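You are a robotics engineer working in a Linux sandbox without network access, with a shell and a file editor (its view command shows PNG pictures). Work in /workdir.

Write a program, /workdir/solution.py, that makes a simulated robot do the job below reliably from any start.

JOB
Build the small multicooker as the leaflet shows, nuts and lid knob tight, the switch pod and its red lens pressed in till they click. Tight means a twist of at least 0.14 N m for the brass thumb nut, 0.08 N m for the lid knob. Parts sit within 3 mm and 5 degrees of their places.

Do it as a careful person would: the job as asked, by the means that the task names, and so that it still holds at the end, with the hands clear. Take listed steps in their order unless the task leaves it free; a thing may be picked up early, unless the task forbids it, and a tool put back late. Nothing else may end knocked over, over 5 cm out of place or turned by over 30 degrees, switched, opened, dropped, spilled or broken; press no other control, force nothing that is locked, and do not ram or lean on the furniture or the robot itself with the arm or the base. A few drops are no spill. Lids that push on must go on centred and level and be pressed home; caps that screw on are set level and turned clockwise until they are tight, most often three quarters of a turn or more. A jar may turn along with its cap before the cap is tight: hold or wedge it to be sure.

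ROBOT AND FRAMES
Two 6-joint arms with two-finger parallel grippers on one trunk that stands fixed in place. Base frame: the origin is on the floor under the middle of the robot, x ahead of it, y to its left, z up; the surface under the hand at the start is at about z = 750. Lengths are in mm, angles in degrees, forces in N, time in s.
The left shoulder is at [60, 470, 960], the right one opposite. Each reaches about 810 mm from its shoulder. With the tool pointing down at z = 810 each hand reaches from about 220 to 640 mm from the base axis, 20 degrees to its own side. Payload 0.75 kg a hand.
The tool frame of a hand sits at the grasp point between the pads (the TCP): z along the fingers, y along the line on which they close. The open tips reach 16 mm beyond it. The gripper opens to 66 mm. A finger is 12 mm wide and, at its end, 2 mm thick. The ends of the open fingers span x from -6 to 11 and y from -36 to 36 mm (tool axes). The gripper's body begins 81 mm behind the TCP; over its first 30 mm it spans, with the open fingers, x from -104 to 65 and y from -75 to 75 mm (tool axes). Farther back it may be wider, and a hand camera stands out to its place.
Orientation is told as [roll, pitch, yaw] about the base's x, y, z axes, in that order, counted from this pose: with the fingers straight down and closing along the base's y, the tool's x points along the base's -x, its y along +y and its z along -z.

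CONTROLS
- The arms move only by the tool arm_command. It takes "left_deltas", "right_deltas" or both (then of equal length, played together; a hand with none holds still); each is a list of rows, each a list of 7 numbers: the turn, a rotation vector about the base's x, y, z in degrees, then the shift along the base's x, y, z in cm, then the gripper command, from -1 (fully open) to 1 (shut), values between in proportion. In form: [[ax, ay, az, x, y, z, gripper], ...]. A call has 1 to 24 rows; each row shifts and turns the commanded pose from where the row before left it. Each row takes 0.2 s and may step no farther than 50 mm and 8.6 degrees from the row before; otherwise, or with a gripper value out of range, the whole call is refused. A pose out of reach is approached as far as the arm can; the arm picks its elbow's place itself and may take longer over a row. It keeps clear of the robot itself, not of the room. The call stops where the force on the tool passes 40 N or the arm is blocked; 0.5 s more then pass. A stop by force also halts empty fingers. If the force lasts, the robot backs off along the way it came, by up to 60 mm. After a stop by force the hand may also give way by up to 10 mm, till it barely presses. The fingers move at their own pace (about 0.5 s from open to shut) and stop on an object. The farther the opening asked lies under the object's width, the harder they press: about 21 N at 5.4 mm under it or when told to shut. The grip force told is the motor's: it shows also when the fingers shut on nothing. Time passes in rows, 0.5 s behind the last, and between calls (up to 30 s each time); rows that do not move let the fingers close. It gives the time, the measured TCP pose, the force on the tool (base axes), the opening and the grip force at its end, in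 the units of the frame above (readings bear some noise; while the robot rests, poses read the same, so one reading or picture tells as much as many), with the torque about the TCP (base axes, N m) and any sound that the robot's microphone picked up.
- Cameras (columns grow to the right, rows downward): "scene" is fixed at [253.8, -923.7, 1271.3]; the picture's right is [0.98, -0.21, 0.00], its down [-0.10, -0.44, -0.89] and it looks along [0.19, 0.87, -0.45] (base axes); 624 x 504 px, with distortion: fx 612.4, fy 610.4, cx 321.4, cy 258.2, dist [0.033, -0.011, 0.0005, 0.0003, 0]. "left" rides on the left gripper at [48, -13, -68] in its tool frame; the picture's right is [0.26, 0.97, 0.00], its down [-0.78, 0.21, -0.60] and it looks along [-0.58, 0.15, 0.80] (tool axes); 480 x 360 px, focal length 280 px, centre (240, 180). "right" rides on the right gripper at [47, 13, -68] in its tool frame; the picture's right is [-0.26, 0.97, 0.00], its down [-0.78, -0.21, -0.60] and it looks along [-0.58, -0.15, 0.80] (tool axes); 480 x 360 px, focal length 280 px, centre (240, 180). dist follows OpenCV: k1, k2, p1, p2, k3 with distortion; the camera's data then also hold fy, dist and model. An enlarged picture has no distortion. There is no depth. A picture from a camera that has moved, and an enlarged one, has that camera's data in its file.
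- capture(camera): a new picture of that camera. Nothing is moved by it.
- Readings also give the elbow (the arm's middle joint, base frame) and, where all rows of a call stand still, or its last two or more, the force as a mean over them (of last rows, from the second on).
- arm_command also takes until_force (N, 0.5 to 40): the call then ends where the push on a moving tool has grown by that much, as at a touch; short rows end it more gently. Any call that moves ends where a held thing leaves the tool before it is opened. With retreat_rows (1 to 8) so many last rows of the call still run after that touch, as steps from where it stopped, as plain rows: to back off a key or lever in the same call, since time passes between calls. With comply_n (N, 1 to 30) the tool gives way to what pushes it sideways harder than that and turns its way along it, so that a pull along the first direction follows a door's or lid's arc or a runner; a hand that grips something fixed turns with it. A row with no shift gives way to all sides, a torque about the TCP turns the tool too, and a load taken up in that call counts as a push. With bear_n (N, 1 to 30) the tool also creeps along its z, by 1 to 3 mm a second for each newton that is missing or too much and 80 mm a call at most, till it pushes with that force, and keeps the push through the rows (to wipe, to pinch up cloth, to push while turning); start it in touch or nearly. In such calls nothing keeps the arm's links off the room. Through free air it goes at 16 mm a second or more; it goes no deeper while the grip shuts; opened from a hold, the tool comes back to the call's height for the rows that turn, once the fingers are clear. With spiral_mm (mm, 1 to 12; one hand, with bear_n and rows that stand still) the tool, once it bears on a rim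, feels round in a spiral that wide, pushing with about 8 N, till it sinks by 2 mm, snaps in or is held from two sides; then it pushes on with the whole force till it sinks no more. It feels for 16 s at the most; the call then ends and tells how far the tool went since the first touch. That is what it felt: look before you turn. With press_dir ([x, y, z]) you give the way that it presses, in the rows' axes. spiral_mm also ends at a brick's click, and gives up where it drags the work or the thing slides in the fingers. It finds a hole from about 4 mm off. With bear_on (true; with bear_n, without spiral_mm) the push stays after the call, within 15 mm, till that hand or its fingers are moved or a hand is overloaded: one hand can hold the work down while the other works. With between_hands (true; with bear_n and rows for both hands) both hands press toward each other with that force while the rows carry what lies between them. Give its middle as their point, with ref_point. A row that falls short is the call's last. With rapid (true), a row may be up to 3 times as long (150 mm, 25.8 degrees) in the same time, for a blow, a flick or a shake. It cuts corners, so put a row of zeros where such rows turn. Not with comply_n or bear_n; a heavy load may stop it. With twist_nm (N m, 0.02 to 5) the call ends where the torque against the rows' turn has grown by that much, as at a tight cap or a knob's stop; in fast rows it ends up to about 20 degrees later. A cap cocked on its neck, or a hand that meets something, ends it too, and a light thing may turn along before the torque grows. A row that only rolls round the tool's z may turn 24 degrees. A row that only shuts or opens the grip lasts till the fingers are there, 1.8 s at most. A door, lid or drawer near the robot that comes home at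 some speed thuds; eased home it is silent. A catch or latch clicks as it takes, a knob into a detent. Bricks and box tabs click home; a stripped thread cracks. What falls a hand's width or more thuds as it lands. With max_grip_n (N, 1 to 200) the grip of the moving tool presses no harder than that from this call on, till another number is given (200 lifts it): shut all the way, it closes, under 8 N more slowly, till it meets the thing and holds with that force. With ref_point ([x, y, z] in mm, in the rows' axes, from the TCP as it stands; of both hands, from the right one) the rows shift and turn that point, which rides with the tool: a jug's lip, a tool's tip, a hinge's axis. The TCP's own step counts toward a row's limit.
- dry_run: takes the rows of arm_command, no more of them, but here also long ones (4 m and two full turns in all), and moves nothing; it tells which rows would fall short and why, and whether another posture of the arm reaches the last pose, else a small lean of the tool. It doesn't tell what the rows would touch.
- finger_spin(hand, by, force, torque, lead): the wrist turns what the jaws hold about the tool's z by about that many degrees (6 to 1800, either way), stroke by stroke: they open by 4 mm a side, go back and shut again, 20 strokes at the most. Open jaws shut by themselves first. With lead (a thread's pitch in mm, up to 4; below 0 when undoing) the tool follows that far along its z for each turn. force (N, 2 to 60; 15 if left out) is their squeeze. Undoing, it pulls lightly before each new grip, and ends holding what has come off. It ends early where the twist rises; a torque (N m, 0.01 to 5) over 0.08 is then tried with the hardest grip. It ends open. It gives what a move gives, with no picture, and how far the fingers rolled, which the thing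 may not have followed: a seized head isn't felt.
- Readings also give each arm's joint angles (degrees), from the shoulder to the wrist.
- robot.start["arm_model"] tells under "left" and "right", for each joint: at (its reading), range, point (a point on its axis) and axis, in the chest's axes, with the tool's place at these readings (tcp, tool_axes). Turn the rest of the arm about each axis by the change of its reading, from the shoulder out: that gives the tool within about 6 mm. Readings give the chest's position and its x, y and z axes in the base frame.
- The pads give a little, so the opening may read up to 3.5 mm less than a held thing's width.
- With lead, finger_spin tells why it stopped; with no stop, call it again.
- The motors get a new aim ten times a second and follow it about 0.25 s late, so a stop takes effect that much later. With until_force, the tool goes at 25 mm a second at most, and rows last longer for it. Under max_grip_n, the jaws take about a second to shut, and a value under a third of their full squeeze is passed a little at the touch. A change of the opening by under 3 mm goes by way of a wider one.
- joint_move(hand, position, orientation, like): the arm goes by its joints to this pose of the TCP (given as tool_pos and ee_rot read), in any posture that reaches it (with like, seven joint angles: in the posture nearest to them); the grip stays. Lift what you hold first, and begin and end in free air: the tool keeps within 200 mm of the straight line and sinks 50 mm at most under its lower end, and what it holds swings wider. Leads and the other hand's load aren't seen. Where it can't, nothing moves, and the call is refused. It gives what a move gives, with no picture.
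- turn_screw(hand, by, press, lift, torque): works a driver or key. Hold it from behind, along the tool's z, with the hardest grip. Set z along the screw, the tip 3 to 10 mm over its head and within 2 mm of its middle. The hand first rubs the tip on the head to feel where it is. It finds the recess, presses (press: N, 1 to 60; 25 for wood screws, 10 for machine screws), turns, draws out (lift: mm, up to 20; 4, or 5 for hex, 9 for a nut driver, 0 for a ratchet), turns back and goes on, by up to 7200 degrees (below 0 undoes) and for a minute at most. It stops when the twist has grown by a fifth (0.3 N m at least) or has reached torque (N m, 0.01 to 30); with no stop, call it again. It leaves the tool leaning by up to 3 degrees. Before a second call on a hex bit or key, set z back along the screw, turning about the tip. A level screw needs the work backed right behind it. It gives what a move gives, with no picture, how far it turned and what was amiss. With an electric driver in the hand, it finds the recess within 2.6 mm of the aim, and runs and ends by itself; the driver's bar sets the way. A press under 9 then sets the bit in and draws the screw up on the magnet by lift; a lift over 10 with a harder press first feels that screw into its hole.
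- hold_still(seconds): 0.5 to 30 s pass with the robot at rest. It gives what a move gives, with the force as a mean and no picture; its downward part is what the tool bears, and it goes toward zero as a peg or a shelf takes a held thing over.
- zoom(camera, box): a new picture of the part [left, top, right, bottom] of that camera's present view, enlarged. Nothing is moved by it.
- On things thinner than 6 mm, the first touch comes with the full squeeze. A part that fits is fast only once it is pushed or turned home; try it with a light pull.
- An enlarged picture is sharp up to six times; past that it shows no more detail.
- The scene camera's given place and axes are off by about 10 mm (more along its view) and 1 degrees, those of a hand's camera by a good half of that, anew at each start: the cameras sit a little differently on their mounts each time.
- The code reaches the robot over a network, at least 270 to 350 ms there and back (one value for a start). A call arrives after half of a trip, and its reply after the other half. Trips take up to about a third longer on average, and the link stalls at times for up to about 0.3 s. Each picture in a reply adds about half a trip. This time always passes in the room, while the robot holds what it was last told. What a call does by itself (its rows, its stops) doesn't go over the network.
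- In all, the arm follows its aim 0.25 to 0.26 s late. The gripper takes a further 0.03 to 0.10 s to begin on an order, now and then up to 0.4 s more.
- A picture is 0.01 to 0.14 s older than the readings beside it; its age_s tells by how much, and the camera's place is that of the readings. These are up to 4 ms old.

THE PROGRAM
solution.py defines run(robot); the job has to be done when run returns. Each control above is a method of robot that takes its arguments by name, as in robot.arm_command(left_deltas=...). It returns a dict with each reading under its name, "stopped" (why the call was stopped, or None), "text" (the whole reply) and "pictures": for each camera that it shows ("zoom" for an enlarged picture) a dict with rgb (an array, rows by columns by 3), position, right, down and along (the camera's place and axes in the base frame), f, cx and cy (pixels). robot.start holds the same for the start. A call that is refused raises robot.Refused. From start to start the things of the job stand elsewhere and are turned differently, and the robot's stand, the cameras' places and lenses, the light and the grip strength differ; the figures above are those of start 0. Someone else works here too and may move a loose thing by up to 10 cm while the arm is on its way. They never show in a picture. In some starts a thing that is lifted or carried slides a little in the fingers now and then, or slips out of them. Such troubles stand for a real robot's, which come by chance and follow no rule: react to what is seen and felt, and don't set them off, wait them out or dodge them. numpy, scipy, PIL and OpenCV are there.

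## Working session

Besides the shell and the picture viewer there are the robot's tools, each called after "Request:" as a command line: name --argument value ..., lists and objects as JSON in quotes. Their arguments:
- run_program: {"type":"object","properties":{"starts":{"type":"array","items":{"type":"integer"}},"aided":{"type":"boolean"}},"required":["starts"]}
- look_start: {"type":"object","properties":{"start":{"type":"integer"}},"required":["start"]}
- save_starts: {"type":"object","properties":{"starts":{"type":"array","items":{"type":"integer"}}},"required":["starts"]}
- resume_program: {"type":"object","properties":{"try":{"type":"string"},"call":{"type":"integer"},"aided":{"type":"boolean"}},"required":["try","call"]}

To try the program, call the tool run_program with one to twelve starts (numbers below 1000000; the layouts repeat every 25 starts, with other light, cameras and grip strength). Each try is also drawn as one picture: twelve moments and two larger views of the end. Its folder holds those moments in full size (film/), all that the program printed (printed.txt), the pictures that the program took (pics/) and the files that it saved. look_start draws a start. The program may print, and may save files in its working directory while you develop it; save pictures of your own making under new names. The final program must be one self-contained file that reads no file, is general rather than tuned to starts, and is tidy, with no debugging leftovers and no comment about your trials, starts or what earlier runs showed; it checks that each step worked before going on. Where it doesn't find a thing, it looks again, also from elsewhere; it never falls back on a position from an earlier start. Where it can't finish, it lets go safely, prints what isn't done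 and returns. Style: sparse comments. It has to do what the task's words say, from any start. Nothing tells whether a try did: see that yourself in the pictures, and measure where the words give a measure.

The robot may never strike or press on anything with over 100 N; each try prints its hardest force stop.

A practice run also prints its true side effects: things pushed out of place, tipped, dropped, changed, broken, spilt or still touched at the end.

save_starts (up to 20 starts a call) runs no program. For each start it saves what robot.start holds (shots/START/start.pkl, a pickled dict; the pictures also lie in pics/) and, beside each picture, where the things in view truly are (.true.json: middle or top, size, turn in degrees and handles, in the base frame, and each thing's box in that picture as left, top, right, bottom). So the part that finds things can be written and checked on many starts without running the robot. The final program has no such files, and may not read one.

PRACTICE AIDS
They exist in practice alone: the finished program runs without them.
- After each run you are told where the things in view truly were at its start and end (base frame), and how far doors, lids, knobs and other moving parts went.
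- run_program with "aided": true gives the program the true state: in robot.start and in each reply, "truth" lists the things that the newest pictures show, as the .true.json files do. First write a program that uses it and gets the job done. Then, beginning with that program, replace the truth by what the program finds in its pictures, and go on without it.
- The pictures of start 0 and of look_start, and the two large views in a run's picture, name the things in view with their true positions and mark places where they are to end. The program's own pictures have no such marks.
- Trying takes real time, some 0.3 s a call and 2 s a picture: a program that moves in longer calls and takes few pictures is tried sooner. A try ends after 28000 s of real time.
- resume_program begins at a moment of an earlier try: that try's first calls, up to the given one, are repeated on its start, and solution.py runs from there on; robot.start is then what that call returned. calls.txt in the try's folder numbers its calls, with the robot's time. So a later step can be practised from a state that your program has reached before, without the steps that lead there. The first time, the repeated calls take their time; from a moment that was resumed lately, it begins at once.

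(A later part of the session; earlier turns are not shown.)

Request:
run_program --starts '[0,1,2,3,4,5,6,7,8,9,10,11]'

```text
start 0: the program ran to its end; ended at 1020 s after 465 calls; force stops 0; side effects: none; picture: runs/040_start0/film.png
truly, at the start (base frame, mm): ceramic spacer middle [336.0, 174.0, 769.0], turned -58.0 degrees; ceramic spacer middle [300.0, 142.0, 769.0], turned -96.0 degrees; ceramic spacer middle [590.0, 161.0, 769.0], turned 115.0 degrees; coil spring middle [495.0, 175.0, 770.0], turned 6.0 degrees; heating plate middle [348.0, 380.0, 769.0], turned -90.0 degrees; round thermostat middle [387.0, 153.0, 774.0], turned 61.0 degrees; cooker shell middle [535.0, 332.0, 806.0], turned -90.0 degrees; small black pot middle [557.0, -160.0, 800.0], turned -166.0 degrees; steel lid middle [337.0, -390.0, 782.0], turned -115.0 degrees; drip cup middle [594.0, -439.0, 768.0], turned -92.0 degrees; paddle holder middle [613.0, -385.0, 785.0], turned -19.0 degrees; rice paddle middle [593.0, 29.0, 829.0], turned -90.0 degrees; brass thumb nut middle [430.0, -95.0, 771.0], turned 12.0 degrees; brass thumb nut middle [288.0, 22.0, 771.0], turned -64.0 degrees; brass thumb nut middle [406.0, -258.0, 771.0], turned 176.0 degrees; switch pod middle [596.0, -304.0, 785.0], turned -12.0 degrees
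truly, at the end (base frame, mm): heating plate middle [421.0, 100.0, 803.0], turned -78.0 degrees; round thermostat middle [422.0, 450.0, 774.0], turned 122.0 degrees; cooker shell middle [535.0, 332.0, 806.0], turned -90.0 degrees; small black pot middle [557.0, -160.0, 800.0], turned -166.0 degrees; steel lid middle [337.0, -390.0, 782.0], turned -115.0 degrees; drip cup middle [594.0, -439.0, 768.0], turned -92.0 degrees; paddle holder middle [613.0, -385.0, 785.0], turned -19.0 degrees; rice paddle middle [593.0, 29.0, 829.0], turned -90.0 degrees; brass thumb nut middle [293.0, -52.0, 771.0], turned 116.0 degrees; switch pod middle [596.0, -304.0, 785.0], turned -12.0 degrees; pilot lens middle [246.0, 46.0, 760.0], turned 139.0 degrees; lid knob middle [290.0, -157.0, 774.0], turned 53.0 degrees
Setback: the spring has slid in the fingers
Setback: the fingers do not get round the nut
Setback: the fingers do not get round the nut
Setback: the fingers do not get round the nut
Setback: the fingers do not get round the nut
Setback: the fingers do not get round the nut
Setback: the fingers do not get round the nut
Setback: the fingers do not get round the nut
Setback: the fingers do not get round the nut
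Setback: the fingers do not get round the nut
Not done: the fingers do not get round the nut
done 7 calls 465 t=1020 cpu=123 wall=2072

start 1: the program ran to its end; ended at 2030 s after 1042 calls; force stops 0; side effects: none; picture: runs/040_start1/film.png
truly, at the start (base frame, mm): ceramic spacer middle [293.0, -115.0, 757.0], turned 77.0 degrees; ceramic spacer middle [298.0, 87.0, 757.0], turned -76.0 degrees; ceramic spacer middle [418.0, 103.0, 769.0], turned -144.0 degrees; coil spring middle [299.0, 162.0, 761.0], turned 85.0 degrees; heating plate middle [457.0, 385.0, 769.0], turned -115.0 degrees; round thermostat middle [496.0, 135.0, 774.0], turned 164.0 degrees; cooker shell middle [649.0, 217.0, 806.0], turned 94.0 degrees; small black pot middle [590.0, -225.0, 800.0], turned -90.0 degrees; steel lid middle [410.0, -397.0, 782.0], turned 14.0 degrees; drip cup middle [719.0, -365.0, 768.0], turned -57.0 degrees; paddle holder middle [652.0, -449.0, 785.0], turned -15.0 degrees; rice paddle middle [643.0, -21.0, 829.0], turned -90.0 degrees; brass thumb nut middle [344.0, 104.0, 771.0], turned -52.0 degrees; brass thumb nut middle [327.0, 18.0, 771.0], turned 28.0 degrees; brass thumb nut middle [545.0, -403.0, 771.0], turned -168.0 degrees; switch pod middle [698.0, -121.0, 773.0], turned 89.0 degrees
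truly, at the end (base frame, mm): cooker shell middle [424.0, -118.0, 826.0], turned -119.0 degrees; small black pot middle [426.0, -118.0, 848.0], turned -131.0 degrees; steel lid middle [426.0, -118.0, 900.0], turned -43.0 degrees; drip cup middle [473.0, -30.0, 832.0], turned 62.0 degrees; paddle holder middle [375.0, -211.0, 837.0], turned 61.0 degrees; rice paddle middle [376.0, -213.0, 885.0], turned -31.0 degrees; brass thumb nut middle [481.0, -151.0, 810.0], turned -48.0 degrees; switch pod middle [326.0, -65.0, 797.0], turned -119.0 degrees; pilot lens middle [329.0, -67.0, 825.0], turned 23.0 degrees; lid knob middle [426.0, -118.0, 925.0], turned -167.0 degrees
Setback: stopped in row 8 (right hand): the held thing left the tool; the commanded pose is now the measured one
Setback: the fingers do not get round the thermostat
Setback: the pot has slid in the fingers
Setback: the pot has slid in the fingers
Setback: the lid has slid in the fingers
Setback: the cup has slid in the fingers
Setback: the fingers do not get round the paddle
Setback: the fingers do not get round the paddle
Setback: the paddle has slid in the fingers
done 18 calls 1042 t=2030 cpu=267 wall=4001

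start 2: the program ran to its end; ended at 801 s after 380 calls; force stops 0; side effects: none; picture: runs/040_start2/film.png
truly, at the start (base frame, mm): ceramic spacer middle [358.0, 261.0, 769.0], turned -90.0 degrees; ceramic spacer middle [415.0, 278.0, 769.0], turned 120.0 degrees; ceramic spacer middle [304.0, 196.0, 769.0], turned 47.0 degrees; coil spring middle [475.0, 236.0, 770.0], turned 179.0 degrees; heating plate middle [298.0, 439.0, 769.0], turned -170.0 degrees; round thermostat middle [207.0, 250.0, 762.0], turned 100.0 degrees; cooker shell middle [517.0, 446.0, 806.0], turned -113.0 degrees; small black pot middle [536.0, -100.0, 800.0], turned 6.0 degrees; steel lid middle [305.0, -342.0, 782.0], turned 114.0 degrees; drip cup middle [619.0, -265.0, 768.0], turned 25.0 degrees; paddle holder middle [607.0, -322.0, 779.0], turned -116.0 degrees; rice paddle middle [543.0, 79.0, 829.0], turned -90.0 degrees; brass thumb nut middle [369.0, -98.0, 771.0], turned -170.0 degrees; switch pod middle [452.0, -244.0, 785.0], turned -112.0 degrees; pilot lens middle [398.0, -63.0, 772.0], turned 176.0 degrees; lid knob middle [498.0, -331.0, 774.0], turned 67.0 degrees
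truly, at the end (base frame, mm): ceramic spacer middle [309.0, 109.0, 789.0], turned -104.0 degrees; ceramic spacer middle [420.0, 80.0, 789.0], turned 139.0 degrees; heating plate middle [369.0, 65.0, 803.0], turned -74.0 degrees; round thermostat middle [207.0, 250.0, 762.0], turned 100.0 degrees; cooker shell middle [517.0, 446.0, 806.0], turned -113.0 degrees; small black pot middle [536.0, -100.0, 800.0], turned 6.0 degrees; steel lid middle [305.0, -342.0, 782.0], turned 114.0 degrees; paddle holder middle [607.0, -322.0, 779.0], turned -116.0 degrees; rice paddle middle [543.0, 79.0, 829.0], turned -90.0 degrees; brass thumb nut middle [419.0, 80.0, 810.0], turned -173.0 degrees; brass thumb nut middle [201.0, -4.0, 759.0], turned 92.0 degrees; brass thumb nut middle [205.0, 81.0, 759.0], turned -119.0 degrees; switch pod middle [452.0, -244.0, 785.0], turned -112.0 degrees; lid knob middle [498.0, -331.0, 774.0], turned 67.0 degrees
Setback: the fingers do not get round the nut
Setback: the fingers do not get round the nut
Setback: the fingers do not get round the nut
Setback: the fingers do not get round the nut
Setback: the fingers do not get round the nut
Setback: the fingers do not get round the nut
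Setback: the fingers do not get round the nut
Setback: the fingers do not get round the nut
Setback: the fingers do not get round the nut
Not done: the fingers do not get round the nut
done 6 calls 380 t=801 cpu=163 wall=1646

start 3: the program ran to its end; ended at 1867 s after 951 calls; force stops 0; side effects: none; picture: runs/040_start3/film.png
truly, at the start (base frame, mm): ceramic spacer middle [586.0, 153.0, 769.0], turned 160.0 degrees; ceramic spacer middle [261.0, 159.0, 757.0], turned 101.0 degrees; ceramic spacer middle [350.0, 273.0, 769.0], turned 32.0 degrees; coil spring middle [243.0, 268.0, 758.0], turned -110.0 degrees; heating plate middle [323.0, 394.0, 769.0], turned -69.0 degrees; round thermostat middle [650.0, 148.0, 762.0], turned 7.0 degrees; cooker shell middle [526.0, 322.0, 806.0], turned -99.0 degrees; small black pot middle [588.0, -204.0, 800.0], turned -80.0 degrees; steel lid middle [355.0, -325.0, 782.0], turned -90.0 degrees; drip cup middle [432.0, -180.0, 780.0], turned -164.0 degrees; paddle holder middle [567.0, -48.0, 785.0], turned 175.0 degrees; rice paddle middle [593.0, 29.0, 829.0], turned -90.0 degrees; brass thumb nut middle [257.0, 8.0, 759.0], turned 165.0 degrees; brass thumb nut middle [245.0, -167.0, 760.0], turned 82.0 degrees; brass thumb nut middle [346.0, -199.0, 771.0], turned 57.0 degrees; switch pod middle [610.0, -425.0, 781.0], turned 90.0 degrees
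truly, at the end (base frame, mm): cooker shell middle [395.0, 88.0, 826.0], turned -100.0 degrees; small black pot middle [395.0, 86.0, 848.0], turned -30.0 degrees; steel lid middle [394.0, 87.0, 900.0], turned 17.0 degrees; paddle holder middle [378.0, -15.0, 837.0], turned -99.0 degrees; rice paddle middle [377.0, -12.0, 885.0], turned 170.0 degrees; switch pod middle [285.0, 106.0, 797.0], turned -101.0 degrees; pilot lens middle [288.0, 106.0, 825.0], turned -104.0 degrees; lid knob middle [394.0, 87.0, 925.0], turned 66.0 degrees
The nut may not be tight.
Setback: the fingers missed the nut
Setback: the cooker is not where it was
Setback: the pot has slid in the fingers
Setback: the paddle is not on its seat
done 18 calls 951 t=1867 cpu=237 wall=4102

start 4: the program ran to its end; ended at 1586 s after 834 calls; force stops 0; side effects: none; picture: runs/040_start4/film.png
truly, at the start (base frame, mm): ceramic spacer middle [345.0, -34.0, 769.0], turned -107.0 degrees; ceramic spacer middle [255.0, 99.0, 769.0], turned 63.0 degrees; coil spring middle [368.0, 79.0, 770.0], turned 167.0 degrees; heating plate middle [293.0, 260.0, 769.0], turned -65.0 degrees; round thermostat middle [362.0, 20.0, 774.0], turned -57.0 degrees; cooker shell middle [527.0, 162.0, 806.0], turned -79.0 degrees; small black pot middle [475.0, -353.0, 800.0], turned -79.0 degrees; steel lid middle [293.0, -565.0, 782.0], turned 65.0 degrees; drip cup middle [613.0, -239.0, 768.0], turned 65.0 degrees; paddle holder middle [631.0, -432.0, 773.0], turned -22.0 degrees; rice paddle middle [543.0, -171.0, 829.0], turned -90.0 degrees; brass thumb nut middle [421.0, -501.0, 771.0], turned 149.0 degrees; brass thumb nut middle [314.0, -291.0, 771.0], turned 180.0 degrees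; switch pod middle [632.0, -538.0, 773.0], turned 170.0 degrees; pilot lens middle [575.0, -529.0, 772.0], turned 124.0 degrees; lid knob middle [539.0, -98.0, 774.0], turned 5.0 degrees
truly, at the end (base frame, mm): ceramic spacer middle [400.0, -193.0, 789.0], turned -119.0 degrees; ceramic spacer middle [292.0, -228.0, 789.0], turned -173.0 degrees; heating plate middle [331.0, -167.0, 803.0], turned 17.0 degrees; round thermostat middle [336.0, -181.0, 798.0], turned -70.0 degrees; cooker shell middle [471.0, 40.0, 806.0], turned -67.0 degrees; small black pot middle [505.0, -423.0, 800.0], turned -80.0 degrees; steel lid middle [293.0, -564.0, 782.0], turned 65.0 degrees; drip cup middle [613.0, -239.0, 768.0], turned 65.0 degrees; paddle holder middle [631.0, -432.0, 773.0], turned -22.0 degrees; rice paddle middle [332.0, 152.0, 766.0], turned 120.0 degrees; brass thumb nut middle [291.0, -229.0, 810.0], turned 58.0 degrees; brass thumb nut middle [315.0, -117.0, 810.0], turned -156.0 degrees; brass thumb nut middle [400.0, -194.0, 810.0], turned -172.0 degrees; switch pod middle [632.0, -538.0, 773.0], turned 170.0 degrees; pilot lens middle [575.0, -529.0, 772.0], turned 124.0 degrees; lid knob middle [539.0, -97.0, 774.0], turned 5.0 degrees
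Setback: the thermostat has slid in the fingers
Setback: the shell does not go in
Setback: the shell does not go in
Setback: the shell does not go in
Setback: the shell does not go in
Setback: the shell does not go in
Setback: the shell does not go in
Setback: the shell does not go in
Setback: the shell has slid in the fingers
Setback: the shell does not go in
Not done: the shell does not go in
done 9 calls 834 t=1586 cpu=204 wall=3805

start 5: the program ran to its end; ended at 1908 s after 889 calls; force stops 1, the hardest at 42 N; side effects: rc lamp on the floor; picture: runs/040_start5/film.png
truly, at the start (base frame, mm): ceramic spacer middle [434.0, 323.0, 769.0], turned 23.0 degrees; ceramic spacer middle [331.0, 131.0, 769.0], turned -147.0 degrees; ceramic spacer middle [578.0, 194.0, 769.0], turned 45.0 degrees; coil spring middle [503.0, 206.0, 770.0], turned -47.0 degrees; heating plate middle [398.0, 430.0, 769.0], turned -90.0 degrees; round thermostat middle [697.0, 198.0, 762.0], turned 122.0 degrees; cooker shell middle [637.0, 359.0, 806.0], turned 83.0 degrees; small black pot middle [590.0, -125.0, 800.0], turned -90.0 degrees; steel lid middle [408.0, -372.0, 781.0], turned 95.0 degrees; drip cup middle [711.0, -344.0, 768.0], turned 8.0 degrees; paddle holder middle [408.0, -207.0, 785.0], turned 67.0 degrees; rice paddle middle [643.0, 79.0, 829.0], turned -90.0 degrees; brass thumb nut middle [294.0, -97.0, 759.0], turned 126.0 degrees; brass thumb nut middle [482.0, -171.0, 771.0], turned 47.0 degrees; brass thumb nut middle [540.0, -247.0, 771.0], turned -16.0 degrees; switch pod middle [617.0, -410.0, 773.0], turned -141.0 degrees
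truly, at the end (base frame, mm): cooker shell middle [438.0, 118.0, 826.0], turned -86.0 degrees; small black pot middle [590.0, -125.0, 800.0], turned -90.0 degrees; steel lid middle [408.0, -373.0, 781.0], turned 95.0 degrees; drip cup middle [711.0, -344.0, 768.0], turned 8.0 degrees; paddle holder middle [408.0, -207.0, 785.0], turned 67.0 degrees; rice paddle middle [644.0, 80.0, 829.0], turned -90.0 degrees; switch pod middle [359.0, -54.0, 780.0], turned -118.0 degrees; lid knob middle [710.0, -213.0, 762.0], turned -49.0 degrees
Setback: stopped in row 9 (left hand): the held thing left the tool; the commanded pose is now the measured one
Setback: the lens does not click
Setback: the cooker is not where it was
Setback: the lens has slid in the fingers
Setback: stopped in row 5 (right hand): the force on the tool passed its limit at 42 N (the readings are from after the stop); the commanded pose is now the measured one
Setback: the lens cannot be found
Setback: the lens cannot be found
Setback: the lens cannot be found
Setback: the lens cannot be found
Setback: the lens cannot be found
Not done: the lens cannot be found
Setback: there is no free way for the left arm
Setback: there is no free way for the left arm
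Setback: there is no free way for the left arm
done 11 calls 889 t=1907 cpu=234 wall=3577

start 6: the program ran to its end; ended at 1273 s after 653 calls; force stops 0; side effects: none; picture: runs/040_start6/film.png
truly, at the start (base frame, mm): ceramic spacer middle [206.0, 71.0, 757.0], turned -167.0 degrees; ceramic spacer middle [452.0, 66.0, 769.0], turned 102.0 degrees; ceramic spacer middle [504.0, -73.0, 769.0], turned -71.0 degrees; coil spring middle [411.0, 50.0, 770.0], turned 14.0 degrees; heating plate middle [263.0, 295.0, 769.0], turned -178.0 degrees; round thermostat middle [244.0, 113.0, 774.0], turned 106.0 degrees; cooker shell middle [509.0, 201.0, 806.0], turned -169.0 degrees; small black pot middle [453.0, -319.0, 800.0], turned -98.0 degrees; steel lid middle [312.0, -530.0, 780.0], turned -165.0 degrees; drip cup middle [319.0, -216.0, 780.0], turned -38.0 degrees; paddle holder middle [609.0, -470.0, 773.0], turned 136.0 degrees; rice paddle middle [543.0, -71.0, 829.0], turned -90.0 degrees; brass thumb nut middle [346.0, -313.0, 771.0], turned 60.0 degrees; brass thumb nut middle [222.0, -314.0, 771.0], turned -72.0 degrees; brass thumb nut middle [489.0, -533.0, 760.0], turned -1.0 degrees; switch pod middle [606.0, -311.0, 779.0], turned 0.0 degrees
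truly, at the end (base frame, mm): heating plate middle [331.0, -79.0, 803.0], turned 22.0 degrees; round thermostat middle [337.0, -90.0, 798.0], turned 82.0 degrees; cooker shell middle [474.0, 240.0, 806.0], turned -146.0 degrees; small black pot middle [453.0, -319.0, 800.0], turned -98.0 degrees; steel lid middle [312.0, -531.0, 780.0], turned -165.0 degrees; drip cup middle [512.0, -171.0, 780.0], turned 30.0 degrees; paddle holder middle [609.0, -470.0, 773.0], turned 136.0 degrees; rice paddle middle [543.0, -71.0, 829.0], turned -90.0 degrees; brass thumb nut middle [402.0, -100.0, 810.0], turned 41.0 degrees; brass thumb nut middle [312.0, -30.0, 810.0], turned -111.0 degrees; brass thumb nut middle [296.0, -143.0, 810.0], turned -103.0 degrees; switch pod middle [607.0, -311.0, 779.0], turned 0.0 degrees; pilot lens middle [611.0, -154.0, 760.0], turned 110.0 degrees; lid knob middle [544.0, 11.0, 774.0], turned 13.0 degrees
Setback: the fingers do not get round the spacer
Setback: the shell has slid in the fingers
Setback: the shell has slid in the fingers
Setback: the shell has slid in the fingers
Setback: the shell has slid in the fingers
Setback: the shell has slid in the fingers
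Setback: the shell does not go in
Setback: the shell has slid in the fingers
Setback: the shell has slid in the fingers
Setback: the shell has slid in the fingers
Not done: the shell has slid in the fingers
done 9 calls 653 t=1272 cpu=183 wall=2969

start 7: the program ran to its end; ended at 159 s after 49 calls; force stops 0; side effects: none; picture: runs/040_start7/film.png
truly, at the start (base frame, mm): ceramic spacer middle [250.0, 291.0, 757.0], turned -32.0 degrees; ceramic spacer middle [614.0, 57.0, 769.0], turned 59.0 degrees; ceramic spacer middle [651.0, 37.0, 757.0], turned -139.0 degrees; coil spring middle [626.0, -58.0, 770.0], turned -92.0 degrees; heating plate middle [370.0, 265.0, 769.0], turned 140.0 degrees; round thermostat middle [387.0, 64.0, 774.0], turned 83.0 degrees; cooker shell middle [587.0, 226.0, 806.0], turned 97.0 degrees; small black pot middle [551.0, -259.0, 800.0], turned 87.0 degrees; steel lid middle [375.0, -523.0, 781.0], turned 137.0 degrees; drip cup middle [637.0, -533.0, 768.0], turned -177.0 degrees; paddle holder middle [524.0, -400.0, 785.0], turned -32.0 degrees; rice paddle middle [593.0, -71.0, 829.0], turned -90.0 degrees; brass thumb nut middle [446.0, -281.0, 771.0], turned -99.0 degrees; brass thumb nut middle [653.0, -316.0, 759.0], turned -94.0 degrees; brass thumb nut middle [250.0, -244.0, 760.0], turned -88.0 degrees; switch pod middle [615.0, -415.0, 785.0], turned -77.0 degrees
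truly, at the end (base frame, mm): ceramic spacer middle [250.0, 291.0, 757.0], turned -32.0 degrees; ceramic spacer middle [614.0, 57.0, 769.0], turned 59.0 degrees; ceramic spacer middle [651.0, 37.0, 757.0], turned -139.0 degrees; coil spring middle [626.0, -58.0, 770.0], turned -92.0 degrees; heating plate middle [370.0, 265.0, 769.0], turned 140.0 degrees; round thermostat middle [387.0, 64.0, 774.0], turned 83.0 degrees; cooker shell middle [587.0, 226.0, 806.0], turned 96.0 degrees; small black pot middle [551.0, -259.0, 800.0], turned 87.0 degrees; steel lid middle [375.0, -523.0, 781.0], turned 137.0 degrees; drip cup middle [637.0, -533.0, 768.0], turned -177.0 degrees; paddle holder middle [524.0, -400.0, 785.0], turned -32.0 degrees; rice paddle middle [593.0, -71.0, 829.0], turned -90.0 degrees; brass thumb nut middle [446.0, -281.0, 771.0], turned -99.0 degrees; brass thumb nut middle [653.0, -316.0, 759.0], turned -94.0 degrees; brass thumb nut middle [250.0, -244.0, 760.0], turned -88.0 degrees; switch pod middle [615.0, -415.0, 785.0], turned -77.0 degrees
Setback: no hand can take the spring to its place
Setback: no hand can take the spring to its place
Setback: no hand can take the spring to its place
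Setback: no hand can take the spring to its place
Setback: no hand can take the spring to its place
Setback: no hand can take the spring to its place
Setback: no hand can take the spring to its place
Setback: no hand can take the spring to its place
Setback: no hand can take the spring to its place
Not done: no hand can take the spring to its place
done 0 calls 49 t=159 cpu=74 wall=467

start 8: the program ran to its end; ended at 1250 s after 598 calls; force stops 0; side effects: none; picture: runs/040_start8/film.png
truly, at the start (base frame, mm): ceramic spacer middle [307.0, -158.0, 757.0], turned -90.0 degrees; ceramic spacer middle [303.0, 39.0, 757.0], turned 28.0 degrees; ceramic spacer middle [307.0, -10.0, 757.0], turned 115.0 degrees; coil spring middle [653.0, -49.0, 770.0], turned -1.0 degrees; heating plate middle [361.0, 320.0, 769.0], turned 72.0 degrees; round thermostat middle [545.0, 99.0, 774.0], turned -27.0 degrees; cooker shell middle [621.0, 246.0, 806.0], turned -180.0 degrees; small black pot middle [644.0, -320.0, 800.0], turned -5.0 degrees; steel lid middle [375.0, -517.0, 782.0], turned 20.0 degrees; drip cup middle [518.0, -549.0, 780.0], turned -101.0 degrees; paddle holder middle [703.0, -480.0, 779.0], turned 114.0 degrees; rice paddle middle [643.0, -121.0, 829.0], turned -90.0 degrees; brass thumb nut middle [341.0, -93.0, 771.0], turned -17.0 degrees; brass thumb nut middle [573.0, -450.0, 771.0], turned 36.0 degrees; brass thumb nut middle [455.0, -377.0, 771.0], turned 47.0 degrees; switch pod middle [724.0, -196.0, 773.0], turned 24.0 degrees
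truly, at the end (base frame, mm): ceramic spacer middle [472.0, -217.0, 789.0], turned 160.0 degrees; ceramic spacer middle [362.0, -246.0, 789.0], turned 90.0 degrees; ceramic spacer middle [391.0, -136.0, 789.0], turned -141.0 degrees; heating plate middle [399.0, -209.0, 803.0], turned 135.0 degrees; round thermostat middle [410.0, -199.0, 798.0], turned -58.0 degrees; cooker shell middle [460.0, -327.0, 820.0], turned -96.0 degrees; small black pot middle [644.0, -320.0, 800.0], turned -5.0 degrees; steel lid middle [375.0, -517.0, 782.0], turned 20.0 degrees; drip cup middle [518.0, -549.0, 780.0], turned -101.0 degrees; rice paddle middle [643.0, -121.0, 829.0], turned -90.0 degrees; brass thumb nut middle [362.0, -247.0, 810.0], turned -66.0 degrees; brass thumb nut middle [391.0, -136.0, 810.0], turned 37.0 degrees; brass thumb nut middle [473.0, -217.0, 810.0], turned -45.0 degrees; switch pod middle [724.0, -196.0, 773.0], turned 24.0 degrees; pilot lens middle [304.0, -88.0, 760.0], turned -2.0 degrees; lid knob middle [573.0, -488.0, 774.0], turned 79.0 degrees
Setback: the spring has slid in the fingers
Setback: the fingers do not get round the spacer
Setback: the shell does not show in the hand
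Setback: the shell has slid in the fingers
Setback: the shell has slid in the fingers
Setback: the shell has slid in the fingers
Setback: the shell has slid in the fingers
Setback: the shell has slid in the fingers
Setback: the shell has slid in the fingers
Setback: the shell has slid in the fingers
Setback: the shell has slid in the fingers
Not done: the shell has slid in the fingers
done 9 calls 598 t=1250 cpu=181 wall=2921

start 9: the program ran to its end; ended at 1434 s after 659 calls; force stops 0; side effects: rc shell is still touched; picture: runs/040_start9/film.png
truly, at the start (base frame, mm): ceramic spacer middle [513.0, 270.0, 769.0], turned -113.0 degrees; ceramic spacer middle [352.0, -9.0, 757.0], turned 27.0 degrees; ceramic spacer middle [360.0, -130.0, 757.0], turned 176.0 degrees; coil spring middle [341.0, 296.0, 758.0], turned -162.0 degrees; heating plate middle [423.0, 437.0, 769.0], turned 174.0 degrees; round thermostat middle [665.0, -34.0, 774.0], turned 18.0 degrees; cooker shell middle [702.0, 391.0, 806.0], turned -165.0 degrees; small black pot middle [657.0, -176.0, 800.0], turned -169.0 degrees; steel lid middle [459.0, -361.0, 782.0], turned -87.0 degrees; drip cup middle [645.0, -362.0, 780.0], turned 92.0 degrees; paddle holder middle [695.0, -408.0, 785.0], turned 12.0 degrees; rice paddle middle [693.0, 29.0, 829.0], turned -90.0 degrees; brass thumb nut middle [398.0, -231.0, 771.0], turned 43.0 degrees; brass thumb nut middle [347.0, -176.0, 759.0], turned 176.0 degrees; brass thumb nut middle [354.0, -232.0, 759.0], turned -62.0 degrees; switch pod middle [607.0, -448.0, 773.0], turned -75.0 degrees
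truly, at the end (base frame, mm): ceramic spacer middle [395.0, -81.0, 789.0], turned -122.0 degrees; ceramic spacer middle [491.0, -143.0, 789.0], turned 109.0 degrees; heating plate middle [447.0, -83.0, 803.0], turned 87.0 degrees; round thermostat middle [460.0, -83.0, 798.0], turned 134.0 degrees; cooker shell middle [617.0, 362.0, 857.0], turned -152.0 degrees; small black pot middle [531.0, 363.0, 800.0], turned 85.0 degrees; steel lid middle [459.0, -361.0, 782.0], turned -87.0 degrees; drip cup middle [645.0, -362.0, 780.0], turned 92.0 degrees; paddle holder middle [695.0, -408.0, 785.0], turned 12.0 degrees; rice paddle middle [693.0, 29.0, 829.0], turned -90.0 degrees; brass thumb nut middle [491.0, -143.0, 810.0], turned -113.0 degrees; brass thumb nut middle [496.0, -29.0, 810.0], turned 30.0 degrees; brass thumb nut middle [395.0, -82.0, 810.0], turned -116.0 degrees; switch pod middle [607.0, -448.0, 773.0], turned -75.0 degrees; pilot lens middle [562.0, -433.0, 760.0], turned -166.0 degrees; lid knob middle [772.0, -315.0, 762.0], turned -99.0 degrees
Setback: the fingers do not get round the spring
Setback: the nut does not show on its thread
Setback: the nut does not show on its thread
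Setback: the shell has slid in the fingers
Setback: the shell does not show in the hand
Setback: the shell does not show in the hand
Setback: the shell does not show in the hand
Setback: the shell does not show in the hand
Setback: the shell does not show in the hand
Setback: the shell does not show in the hand
Setback: the shell does not show in the hand
Setback: the shell does not show in the hand
Not done: the shell does not show in the hand
Setback: the shell does not show in the hand
done 9 calls 659 t=1434 cpu=264 wall=3136

start 10: the program ran to its end; ended at 1103 s after 537 calls; force stops 0; side effects: none; picture: runs/040_start10/film.png
truly, at the start (base frame, mm): ceramic spacer middle [302.0, 94.0, 757.0], turned 77.0 degrees; ceramic spacer middle [287.0, 309.0, 757.0], turned -180.0 degrees; ceramic spacer middle [544.0, 207.0, 769.0], turned -132.0 degrees; coil spring middle [480.0, 203.0, 770.0], turned -78.0 degrees; heating plate middle [460.0, 383.0, 769.0], turned 34.0 degrees; round thermostat middle [335.0, 199.0, 774.0], turned -64.0 degrees; cooker shell middle [652.0, 392.0, 806.0], turned -92.0 degrees; small black pot middle [638.0, -106.0, 800.0], turned 96.0 degrees; steel lid middle [379.0, -300.0, 782.0], turned -27.0 degrees; drip cup middle [435.0, -121.0, 780.0], turned 79.0 degrees; paddle holder middle [652.0, -332.0, 785.0], turned -131.0 degrees; rice paddle middle [643.0, 79.0, 829.0], turned -90.0 degrees; brass thumb nut middle [328.0, -39.0, 771.0], turned 147.0 degrees; brass thumb nut middle [532.0, -32.0, 771.0], turned 29.0 degrees; brass thumb nut middle [327.0, -172.0, 771.0], turned 75.0 degrees; switch pod middle [538.0, -324.0, 785.0], turned -67.0 degrees
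truly, at the end (base frame, mm): ceramic spacer middle [400.0, 193.0, 789.0], turned 19.0 degrees; heating plate middle [439.0, 158.0, 803.0], turned 48.0 degrees; round thermostat middle [449.0, 148.0, 798.0], turned -74.0 degrees; cooker shell middle [448.0, 152.0, 826.0], turned -71.0 degrees; small black pot middle [638.0, -106.0, 800.0], turned 96.0 degrees; steel lid middle [379.0, -300.0, 782.0], turned -27.0 degrees; drip cup middle [435.0, -121.0, 780.0], turned 79.0 degrees; paddle holder middle [652.0, -332.0, 785.0], turned -131.0 degrees; rice paddle middle [643.0, 79.0, 829.0], turned -90.0 degrees; brass thumb nut middle [399.0, 193.0, 810.0], turned -142.0 degrees; brass thumb nut middle [512.0, 170.0, 810.0], turned 40.0 degrees; brass thumb nut middle [436.0, 85.0, 810.0], turned 76.0 degrees; switch pod middle [352.0, -46.0, 785.0], turned -120.0 degrees; pilot lens middle [603.0, -368.0, 760.0], turned -89.0 degrees; lid knob middle [461.0, -69.0, 774.0], turned -15.0 degrees; cooker base middle [429.0, 143.0, 785.0], turned -71.0 degrees
Setback: the fingers do not get round the pod
Setback: the fingers do not get round the pod
Setback: no hand can take the pod to its place
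Setback: no hand can take the pod to its place
Setback: no hand can take the pod to its place
Setback: no hand can take the pod to its place
Setback: no hand can take the pod to its place
Setback: no hand can take the pod to its place
Setback: no hand can take the pod to its place
Not done: no hand can take the pod to its place
done 10 calls 537 t=1103 cpu=146 wall=2479

start 11: the program ran to its end; ended at 614 s after 286 calls; force stops 1, the hardest at 45 N; side effects: none; picture: runs/040_start11/film.png
truly, at the start (base frame, mm): ceramic spacer middle [236.0, -43.0, 769.0], turned -152.0 degrees; ceramic spacer middle [196.0, -128.0, 757.0], turned -80.0 degrees; ceramic spacer middle [375.0, -264.0, 769.0], turned 97.0 degrees; coil spring middle [207.0, -90.0, 758.0], turned -161.0 degrees; heating plate middle [281.0, 252.0, 769.0], turned -144.0 degrees; round thermostat middle [632.0, -116.0, 762.0], turned -145.0 degrees; cooker shell middle [519.0, 150.0, 806.0], turned -95.0 degrees; small black pot middle [490.0, -325.0, 800.0], turned -90.0 degrees; steel lid middle [305.0, -475.0, 782.0], turned -90.0 degrees; drip cup middle [472.0, -602.0, 762.0], turned 117.0 degrees; paddle holder middle [411.0, -439.0, 785.0], turned -173.0 degrees; rice paddle middle [543.0, -121.0, 829.0], turned -90.0 degrees; brass thumb nut middle [244.0, -265.0, 771.0], turned -41.0 degrees; brass thumb nut middle [291.0, -6.0, 771.0], turned -97.0 degrees; brass thumb nut middle [489.0, -471.0, 771.0], turned 68.0 degrees; switch pod middle [616.0, -350.0, 773.0], turned 72.0 degrees
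truly, at the end (base frame, mm): ceramic spacer middle [316.0, -93.0, 789.0], turned -157.0 degrees; ceramic spacer middle [196.0, -128.0, 757.0], turned -80.0 degrees; ceramic spacer middle [416.0, -149.0, 789.0], turned 96.0 degrees; coil spring middle [349.0, -149.0, 790.0], turned -12.0 degrees; heating plate middle [281.0, 252.0, 769.0], turned -144.0 degrees; round thermostat middle [632.0, -116.0, 762.0], turned -145.0 degrees; cooker shell middle [519.0, 150.0, 806.0], turned -95.0 degrees; small black pot middle [490.0, -325.0, 800.0], turned -90.0 degrees; steel lid middle [305.0, -475.0, 782.0], turned -90.0 degrees; drip cup middle [472.0, -602.0, 762.0], turned 117.0 degrees; paddle holder middle [411.0, -439.0, 785.0], turned -173.0 degrees; rice paddle middle [543.0, -121.0, 829.0], turned -90.0 degrees; brass thumb nut middle [244.0, -265.0, 771.0], turned -41.0 degrees; brass thumb nut middle [291.0, -6.0, 771.0], turned -97.0 degrees; brass thumb nut middle [489.0, -471.0, 771.0], turned 68.0 degrees; switch pod middle [616.0, -350.0, 773.0], turned 72.0 degrees
Setback: the fingers do not get round the spacer
Setback: the fingers do not get round the spacer
Setback: the fingers do not get round the spacer
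Setback: the fingers do not get round the spacer
Setback: the fingers do not get round the spacer
Setback: the fingers do not get round the spacer
Setback: stopped in row 2 (right hand): the force on the tool passed its limit at 45 N (the readings are from after the stop); the commanded pose is now the measured one
Setback: the fingers do not get round the spacer
Setback: the fingers do not get round the spacer
Not done: the fingers do not get round the spacer
done 3 calls 286 t=614 cpu=135 wall=1206
```

```bash
cd /workdir && grep -n "PICK\|settle\|confirm\|travel\|=====" runs/040_start0/trace.txt | tail -62 | cut -c1-170
```

```text
288: 358 PICK nut right [ 410. -259.  771.] tilt 0 -> [298. -51. 762.] tilt 0
289: 360 travel right [ 412. -256.  848.] err [-0.2  0.5  0.4 -1.3  1.4 -2.4]
291: 362 confirm nut True [-0.8  1.  -0.  -0.2 -0.1  0. ] tilt 1 drift [ 0.   0.1  0.1  0.1 -0.2 -0.1]
292: 363   settle [-1.  -0.9 -1. ] 1
293: 364   settle [-0.5 -0.5 -0.5] 1
295: 366 travel right [300. -51. 802.] err [-0.1 -0.2  0.1  0.7  1.6  0.7]
299: 372 PICK nut left [298. -51. 771.] tilt 0 -> seat tilt 0
300: 375 travel left [298. -51. 848.] err [  0.7   0.3   3.7  34.9  39.1 122.6]
302: 377 confirm nut True [ 0.1 -0.2 -0.  -0.5 -1.5 -0.1] tilt 0 drift [ 0.1 -0.   0.  -0.1  0.1  0.2]
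303: 379   settle [-27.  -65.5 224.7] 2
304: 383   settle [-31.8 -68.7 262.4] 4
306: 383 ===== nut t=769 cpu=102 wall=1816
307: 383 PICK nut left [297. -52. 771.] tilt 0 -> seat tilt 0
308: 385 travel left [297. -52. 848.] err [ -0.7  -1.1 -69.   41.9  64.4 202.7]
310: 387 confirm nut True [-0.   0.2  0.  -0.  -0.1 -0. ] tilt 0 drift [ 0.  -0.  -0.1 -0.1 -0.1  0.1]
311: 389   settle [ 58.9 -57.1 243.6] 2
312: 393   settle [ 18.8 -21.8 140.2] 4
314: 393 ===== nut t=790 cpu=105 wall=1841
315: 393 PICK nut left [297. -52. 771.] tilt 0 -> seat tilt 0
316: 394 travel left [297. -52. 848.] err [ -5.3  -1.7 -16.5   6.   32.  206.7]
318: 396 confirm nut True [-0.1 -0.2 -0.  -0.1  0.  -0. ] tilt 0 drift [ 0.3  0.1 -0.1 -0.3  0.4 -0.7]
319: 398   settle [-19.3 -28.5 252.1] 2
320: 402   settle [-24.7 -29.8 286.5] 4
322: 402 ===== nut t=807 cpu=107 wall=1861
323: 402 PICK nut left [297. -52. 771.] tilt 0 -> seat tilt 0
324: 404 travel left [297. -52. 848.] err [ -4.7  -3.9 -48.9   4.6  36.5 219.4]
326: 406 confirm nut True [ 0.1 -0.1  0.   0.3 -0.1 -0. ] tilt 0 drift [ 0.  -0.  -0.  -0.1 -0.   0. ]
327: 408   settle [ -4.7 -39.8 269.5] 2
328: 412   settle [ -4.7 -12.5 164.5] 4
330: 412 ===== nut t=827 cpu=110 wall=1884
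331: 412 PICK nut left [297. -52. 771.] tilt 0 -> seat tilt 0
332: 414 travel left [297. -52. 848.] err [ -9.5   5.1  78.7 -10.9  19.1 133.7]
334: 416 confirm nut True [ 0.1  0.2  0.   0.  -0.  -0. ] tilt 0 drift [ 0.  -0.1 -0.   0.1 -0.  -0.1]
335: 418   settle [  1.5  17.5 140.3] 2
336: 422   settle [  0.6  21.6 124.8] 4
338: 422 ===== nut t=860 cpu=112 wall=1916
339: 422 PICK nut left [297. -52. 771.] tilt 0 -> seat tilt 0
340: 423 travel left [297. -52. 848.] err [ -4.9  -4.5  70.4  -8.5  21.6 103.1]
342: 425 confirm nut True [ 0.1  0.2  0.  -0.   0.  -0. ] tilt 0 drift [ 0.   0.  -0.  -0.1 -0.2 -0.3]
343: 427   settle [ -6.4   2.6 110. ] 2
344: 431   settle [-5.8  7.6 98.2] 4
346: 431 ===== nut t=892 cpu=115 wall=1949
347: 431 PICK nut left [297. -52. 771.] tilt 0 -> seat tilt 0
348: 432 travel left [297. -53. 848.] err [-4.2 -2.4 68.  -6.3 10.3 80.4]
350: 434 confirm nut True [ 0.2  0.1 -0.   0.   0.1 -0. ] tilt 1 drift [ 0.   0.  -0.  -0.1 -0.2 -0.4]
351: 436   settle [ 2.   3.7 80.6] 2
352: 440   settle [ 0.6  2.4 66.7] 4
354: 440 ===== nut t=924 cpu=118 wall=1980
355: 440 PICK nut left [297. -52. 771.] tilt 1 -> seat tilt 0
356: 441 travel left [298. -53. 848.] err [-4.2 -0.  64.6  2.6  1.8 59.7]
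358: 443 confirm nut True [-0.4 -0.3 -0.   0.1 -0.1 -0. ] tilt 0 drift [ 0.   0.   0.  -0.1 -0.1 -0.5]
359: 445   settle [ 8.3  0.1 51.5] 2
360: 448   settle [ 8.2 -0.1 36.4] 3
362: 448 ===== nut t=954 cpu=120 wall=2009
363: 448 PICK nut left [297. -52. 771.] tilt 0 -> seat tilt 0
364: 450 travel left [297. -52. 848.] err [-2.3  2.1 58.9  1.7 -8.5 28.7]
366: 452 confirm nut True [ 0.2  0.1  0.  -0.1 -0.1 -0. ] tilt 0 drift [ 0.  -0.  -0.   0.2  0.1 -0.3]
367: 455   settle [0.  3.2 0.8] 3
368: 460   settle [1.7 1.6 2.8] 5
372: 463 travel left [ 340.  530. 1010.] err [-0.3 -0.2 48.5 -1.   0.2 -1.8]
373: 465 travel right [ 340. -530. 1010.] err [-0.1  0.3 -0.2  1.8 -0.1 -2. ]
374: 465 ===== end t=1020 cpu=123 wall=2072
```

```bash
cd /workdir && for s in 0 1 2 3 4 5 6 8 9 10 11; do echo "== $s"; grep -B4 "get round" runs/040_start$s/trace.txt | grep -v "^--" | head -10 | cut -c1-150; done
```

```text
== 0
 377   search 0.66 share 0.80
 377 confirm nut True [ 0.1 -0.2 -0.  -0.5 -1.5 -0.1] tilt 0 drift [ 0.1 -0.   0.  -0.1  0.1  0.2]
 379   settle [-27.  -65.5 224.7] 2
 383   settle [-31.8 -68.7 262.4] 4
 383 ## Setback: the fingers do not get round the nut
 387   search 0.64 share 0.80
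 387 confirm nut True [-0.   0.2  0.  -0.  -0.1 -0. ] tilt 0 drift [ 0.  -0.  -0.1 -0.1 -0.1  0.1]
 389   settle [ 58.9 -57.1 243.6] 2
 393   settle [ 18.8 -21.8 140.2] 4
 393 ## Setback: the fingers do not get round the nut
== 1
 478   search 0.57 share 0.75
 478 confirm thermostat True [-0.4  0.5 -0.  -2.3 -2.7 -0.4] tilt 1 drift [-0.1  0.1  0.  -0.3 -0.8 -0.3]
 479   settle [-1.5 -0.6 -0.1] 1
 484   settle [-1.2 -0.1 -3. ] 5
 484 ## Setback: the fingers do not get round the thermostat
 992 travel right [620. -33. 896.] err [-0.2  0.3 -0.1 -0.3  0.1 -0.6]
 993 confirm paddle True [-0.1  0.8  1.1 -2.5 -1.5  1. ] tilt 2 drift [0. 0. 0. 0. 0. 0.]
 994   settle [1.2 0.5 0.5] 1
 999   settle [-3.  -0.2 -1. ] 5
 999 ## Setback: the fingers do not get round the paddle
== 2
 279   search 0.64 share 0.74
 279 confirm nut True [ 0.1 -0.1  0.   0.2  0.2  0.2] tilt 1 drift [0. 0. 0. 0. 0. 0.]
 281   settle [ 1.   0.1 13.2] 2
 283   settle [ 1.   2.4 29.9] 2
 283 ## Setback: the fingers do not get round the nut
 286   search 0.69 share 0.78
 286 confirm nut True [-0.3  0.4 -0.  -0.4  0.3 -0.2] tilt 1 drift [0. 0. 0. 0. 0. 0.]
 288   settle [2.3 6.  7.5] 2
 290   settle [ 4.  12.  24.9] 2
 290 ## Setback: the fingers do not get round the nut
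== 3
== 4
== 5
== 6
  82   search 0.66 share 0.77
  82 confirm spacer True [ 1.2 -1.7 -0.   0.4  0.4 -0. ] tilt 2 drift [-0.  -0.  -0.   0.1 -0.1 -0.4]
  84   settle [2.3 0.7 0.8] 2
  89   settle [-3.9  0.7 -1.7] 5
  89 ## Setback: the fingers do not get round the spacer
== 8
 116   search 0.44 share 0.65
 116 confirm spacer True [-0.  -1.3  0.  -0.   0.7 -0.5] tilt 89 drift [-0.3 -0.2  0.  -0.1 -0.3  1.2]
 118   settle [11.5  1.6 40.8] 2
 120   settle [15.2 -0.5 23.9] 2
 120 ## Setback: the fingers do not get round the spacer
== 9
  96   search 0.68 share 0.79
  96 confirm spring True [ 1.3  1.2 -0.   1.6  0.3 -0.2] tilt 2 drift [ 0.2 -0.1 -0.   0.3  0.4  0.1]
  98   settle [-23.7  -6.7  27.9] 2
 100   settle [-1.5 -8.1 14. ] 2
 100 ## Setback: the fingers do not get round the spring
== 10
 515   search 0.43 share 0.74
 515 confirm pod True [-0.2  0.1  0.2  1.2  2.  -0. ] tilt 0 drift [-0.1 -0.1 -0.1  0.3 -0.4  0. ]
 517   settle [ 22.5 -60.2 199.5] 2
 521   settle [  2.3 -99.3 209.9] 4
 521 ## Setback: the fingers do not get round the pod
 524   search 0.56 share 0.62
 524 confirm pod True [ 0.2 -0.  -0.   0.3  0.1 -0.5] tilt 0 drift [-0.1 -0.2  0.   0.4 -0.8  0.4]
 526   settle [  -1.5 -105.7  196.2] 2
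 530   settle [ -28.2 -138.5  203.2] 4
 530 ## Setback: the fingers do not get round the pod
== 11
 156   search 0.58 share 0.76
 156 confirm spacer True [ 0.5  1.  -0.  -0.4  0.4  0.1] tilt 1 drift [0. 0. 0. 0. 0. 0.]
 158   settle [-0.5 -1.7 11.7] 2
 160   settle [ 1.6 -8.4 32.1] 2
 160 ## Setback: the fingers do not get round the spacer
 163   search 0.64 share 0.78
 163 confirm spacer True [ 0.3  0.  -0.   0.8  0.5  0.1] tilt 1 drift [ 0.  -0.1 -0.   0.5  0.6 -0.1]
 165   settle [  9.8 -22.7  58.3] 2
 167   settle [ 18.5 -44.8  78.1] 2
 167 ## Setback: the fingers do not get round the spacer
```

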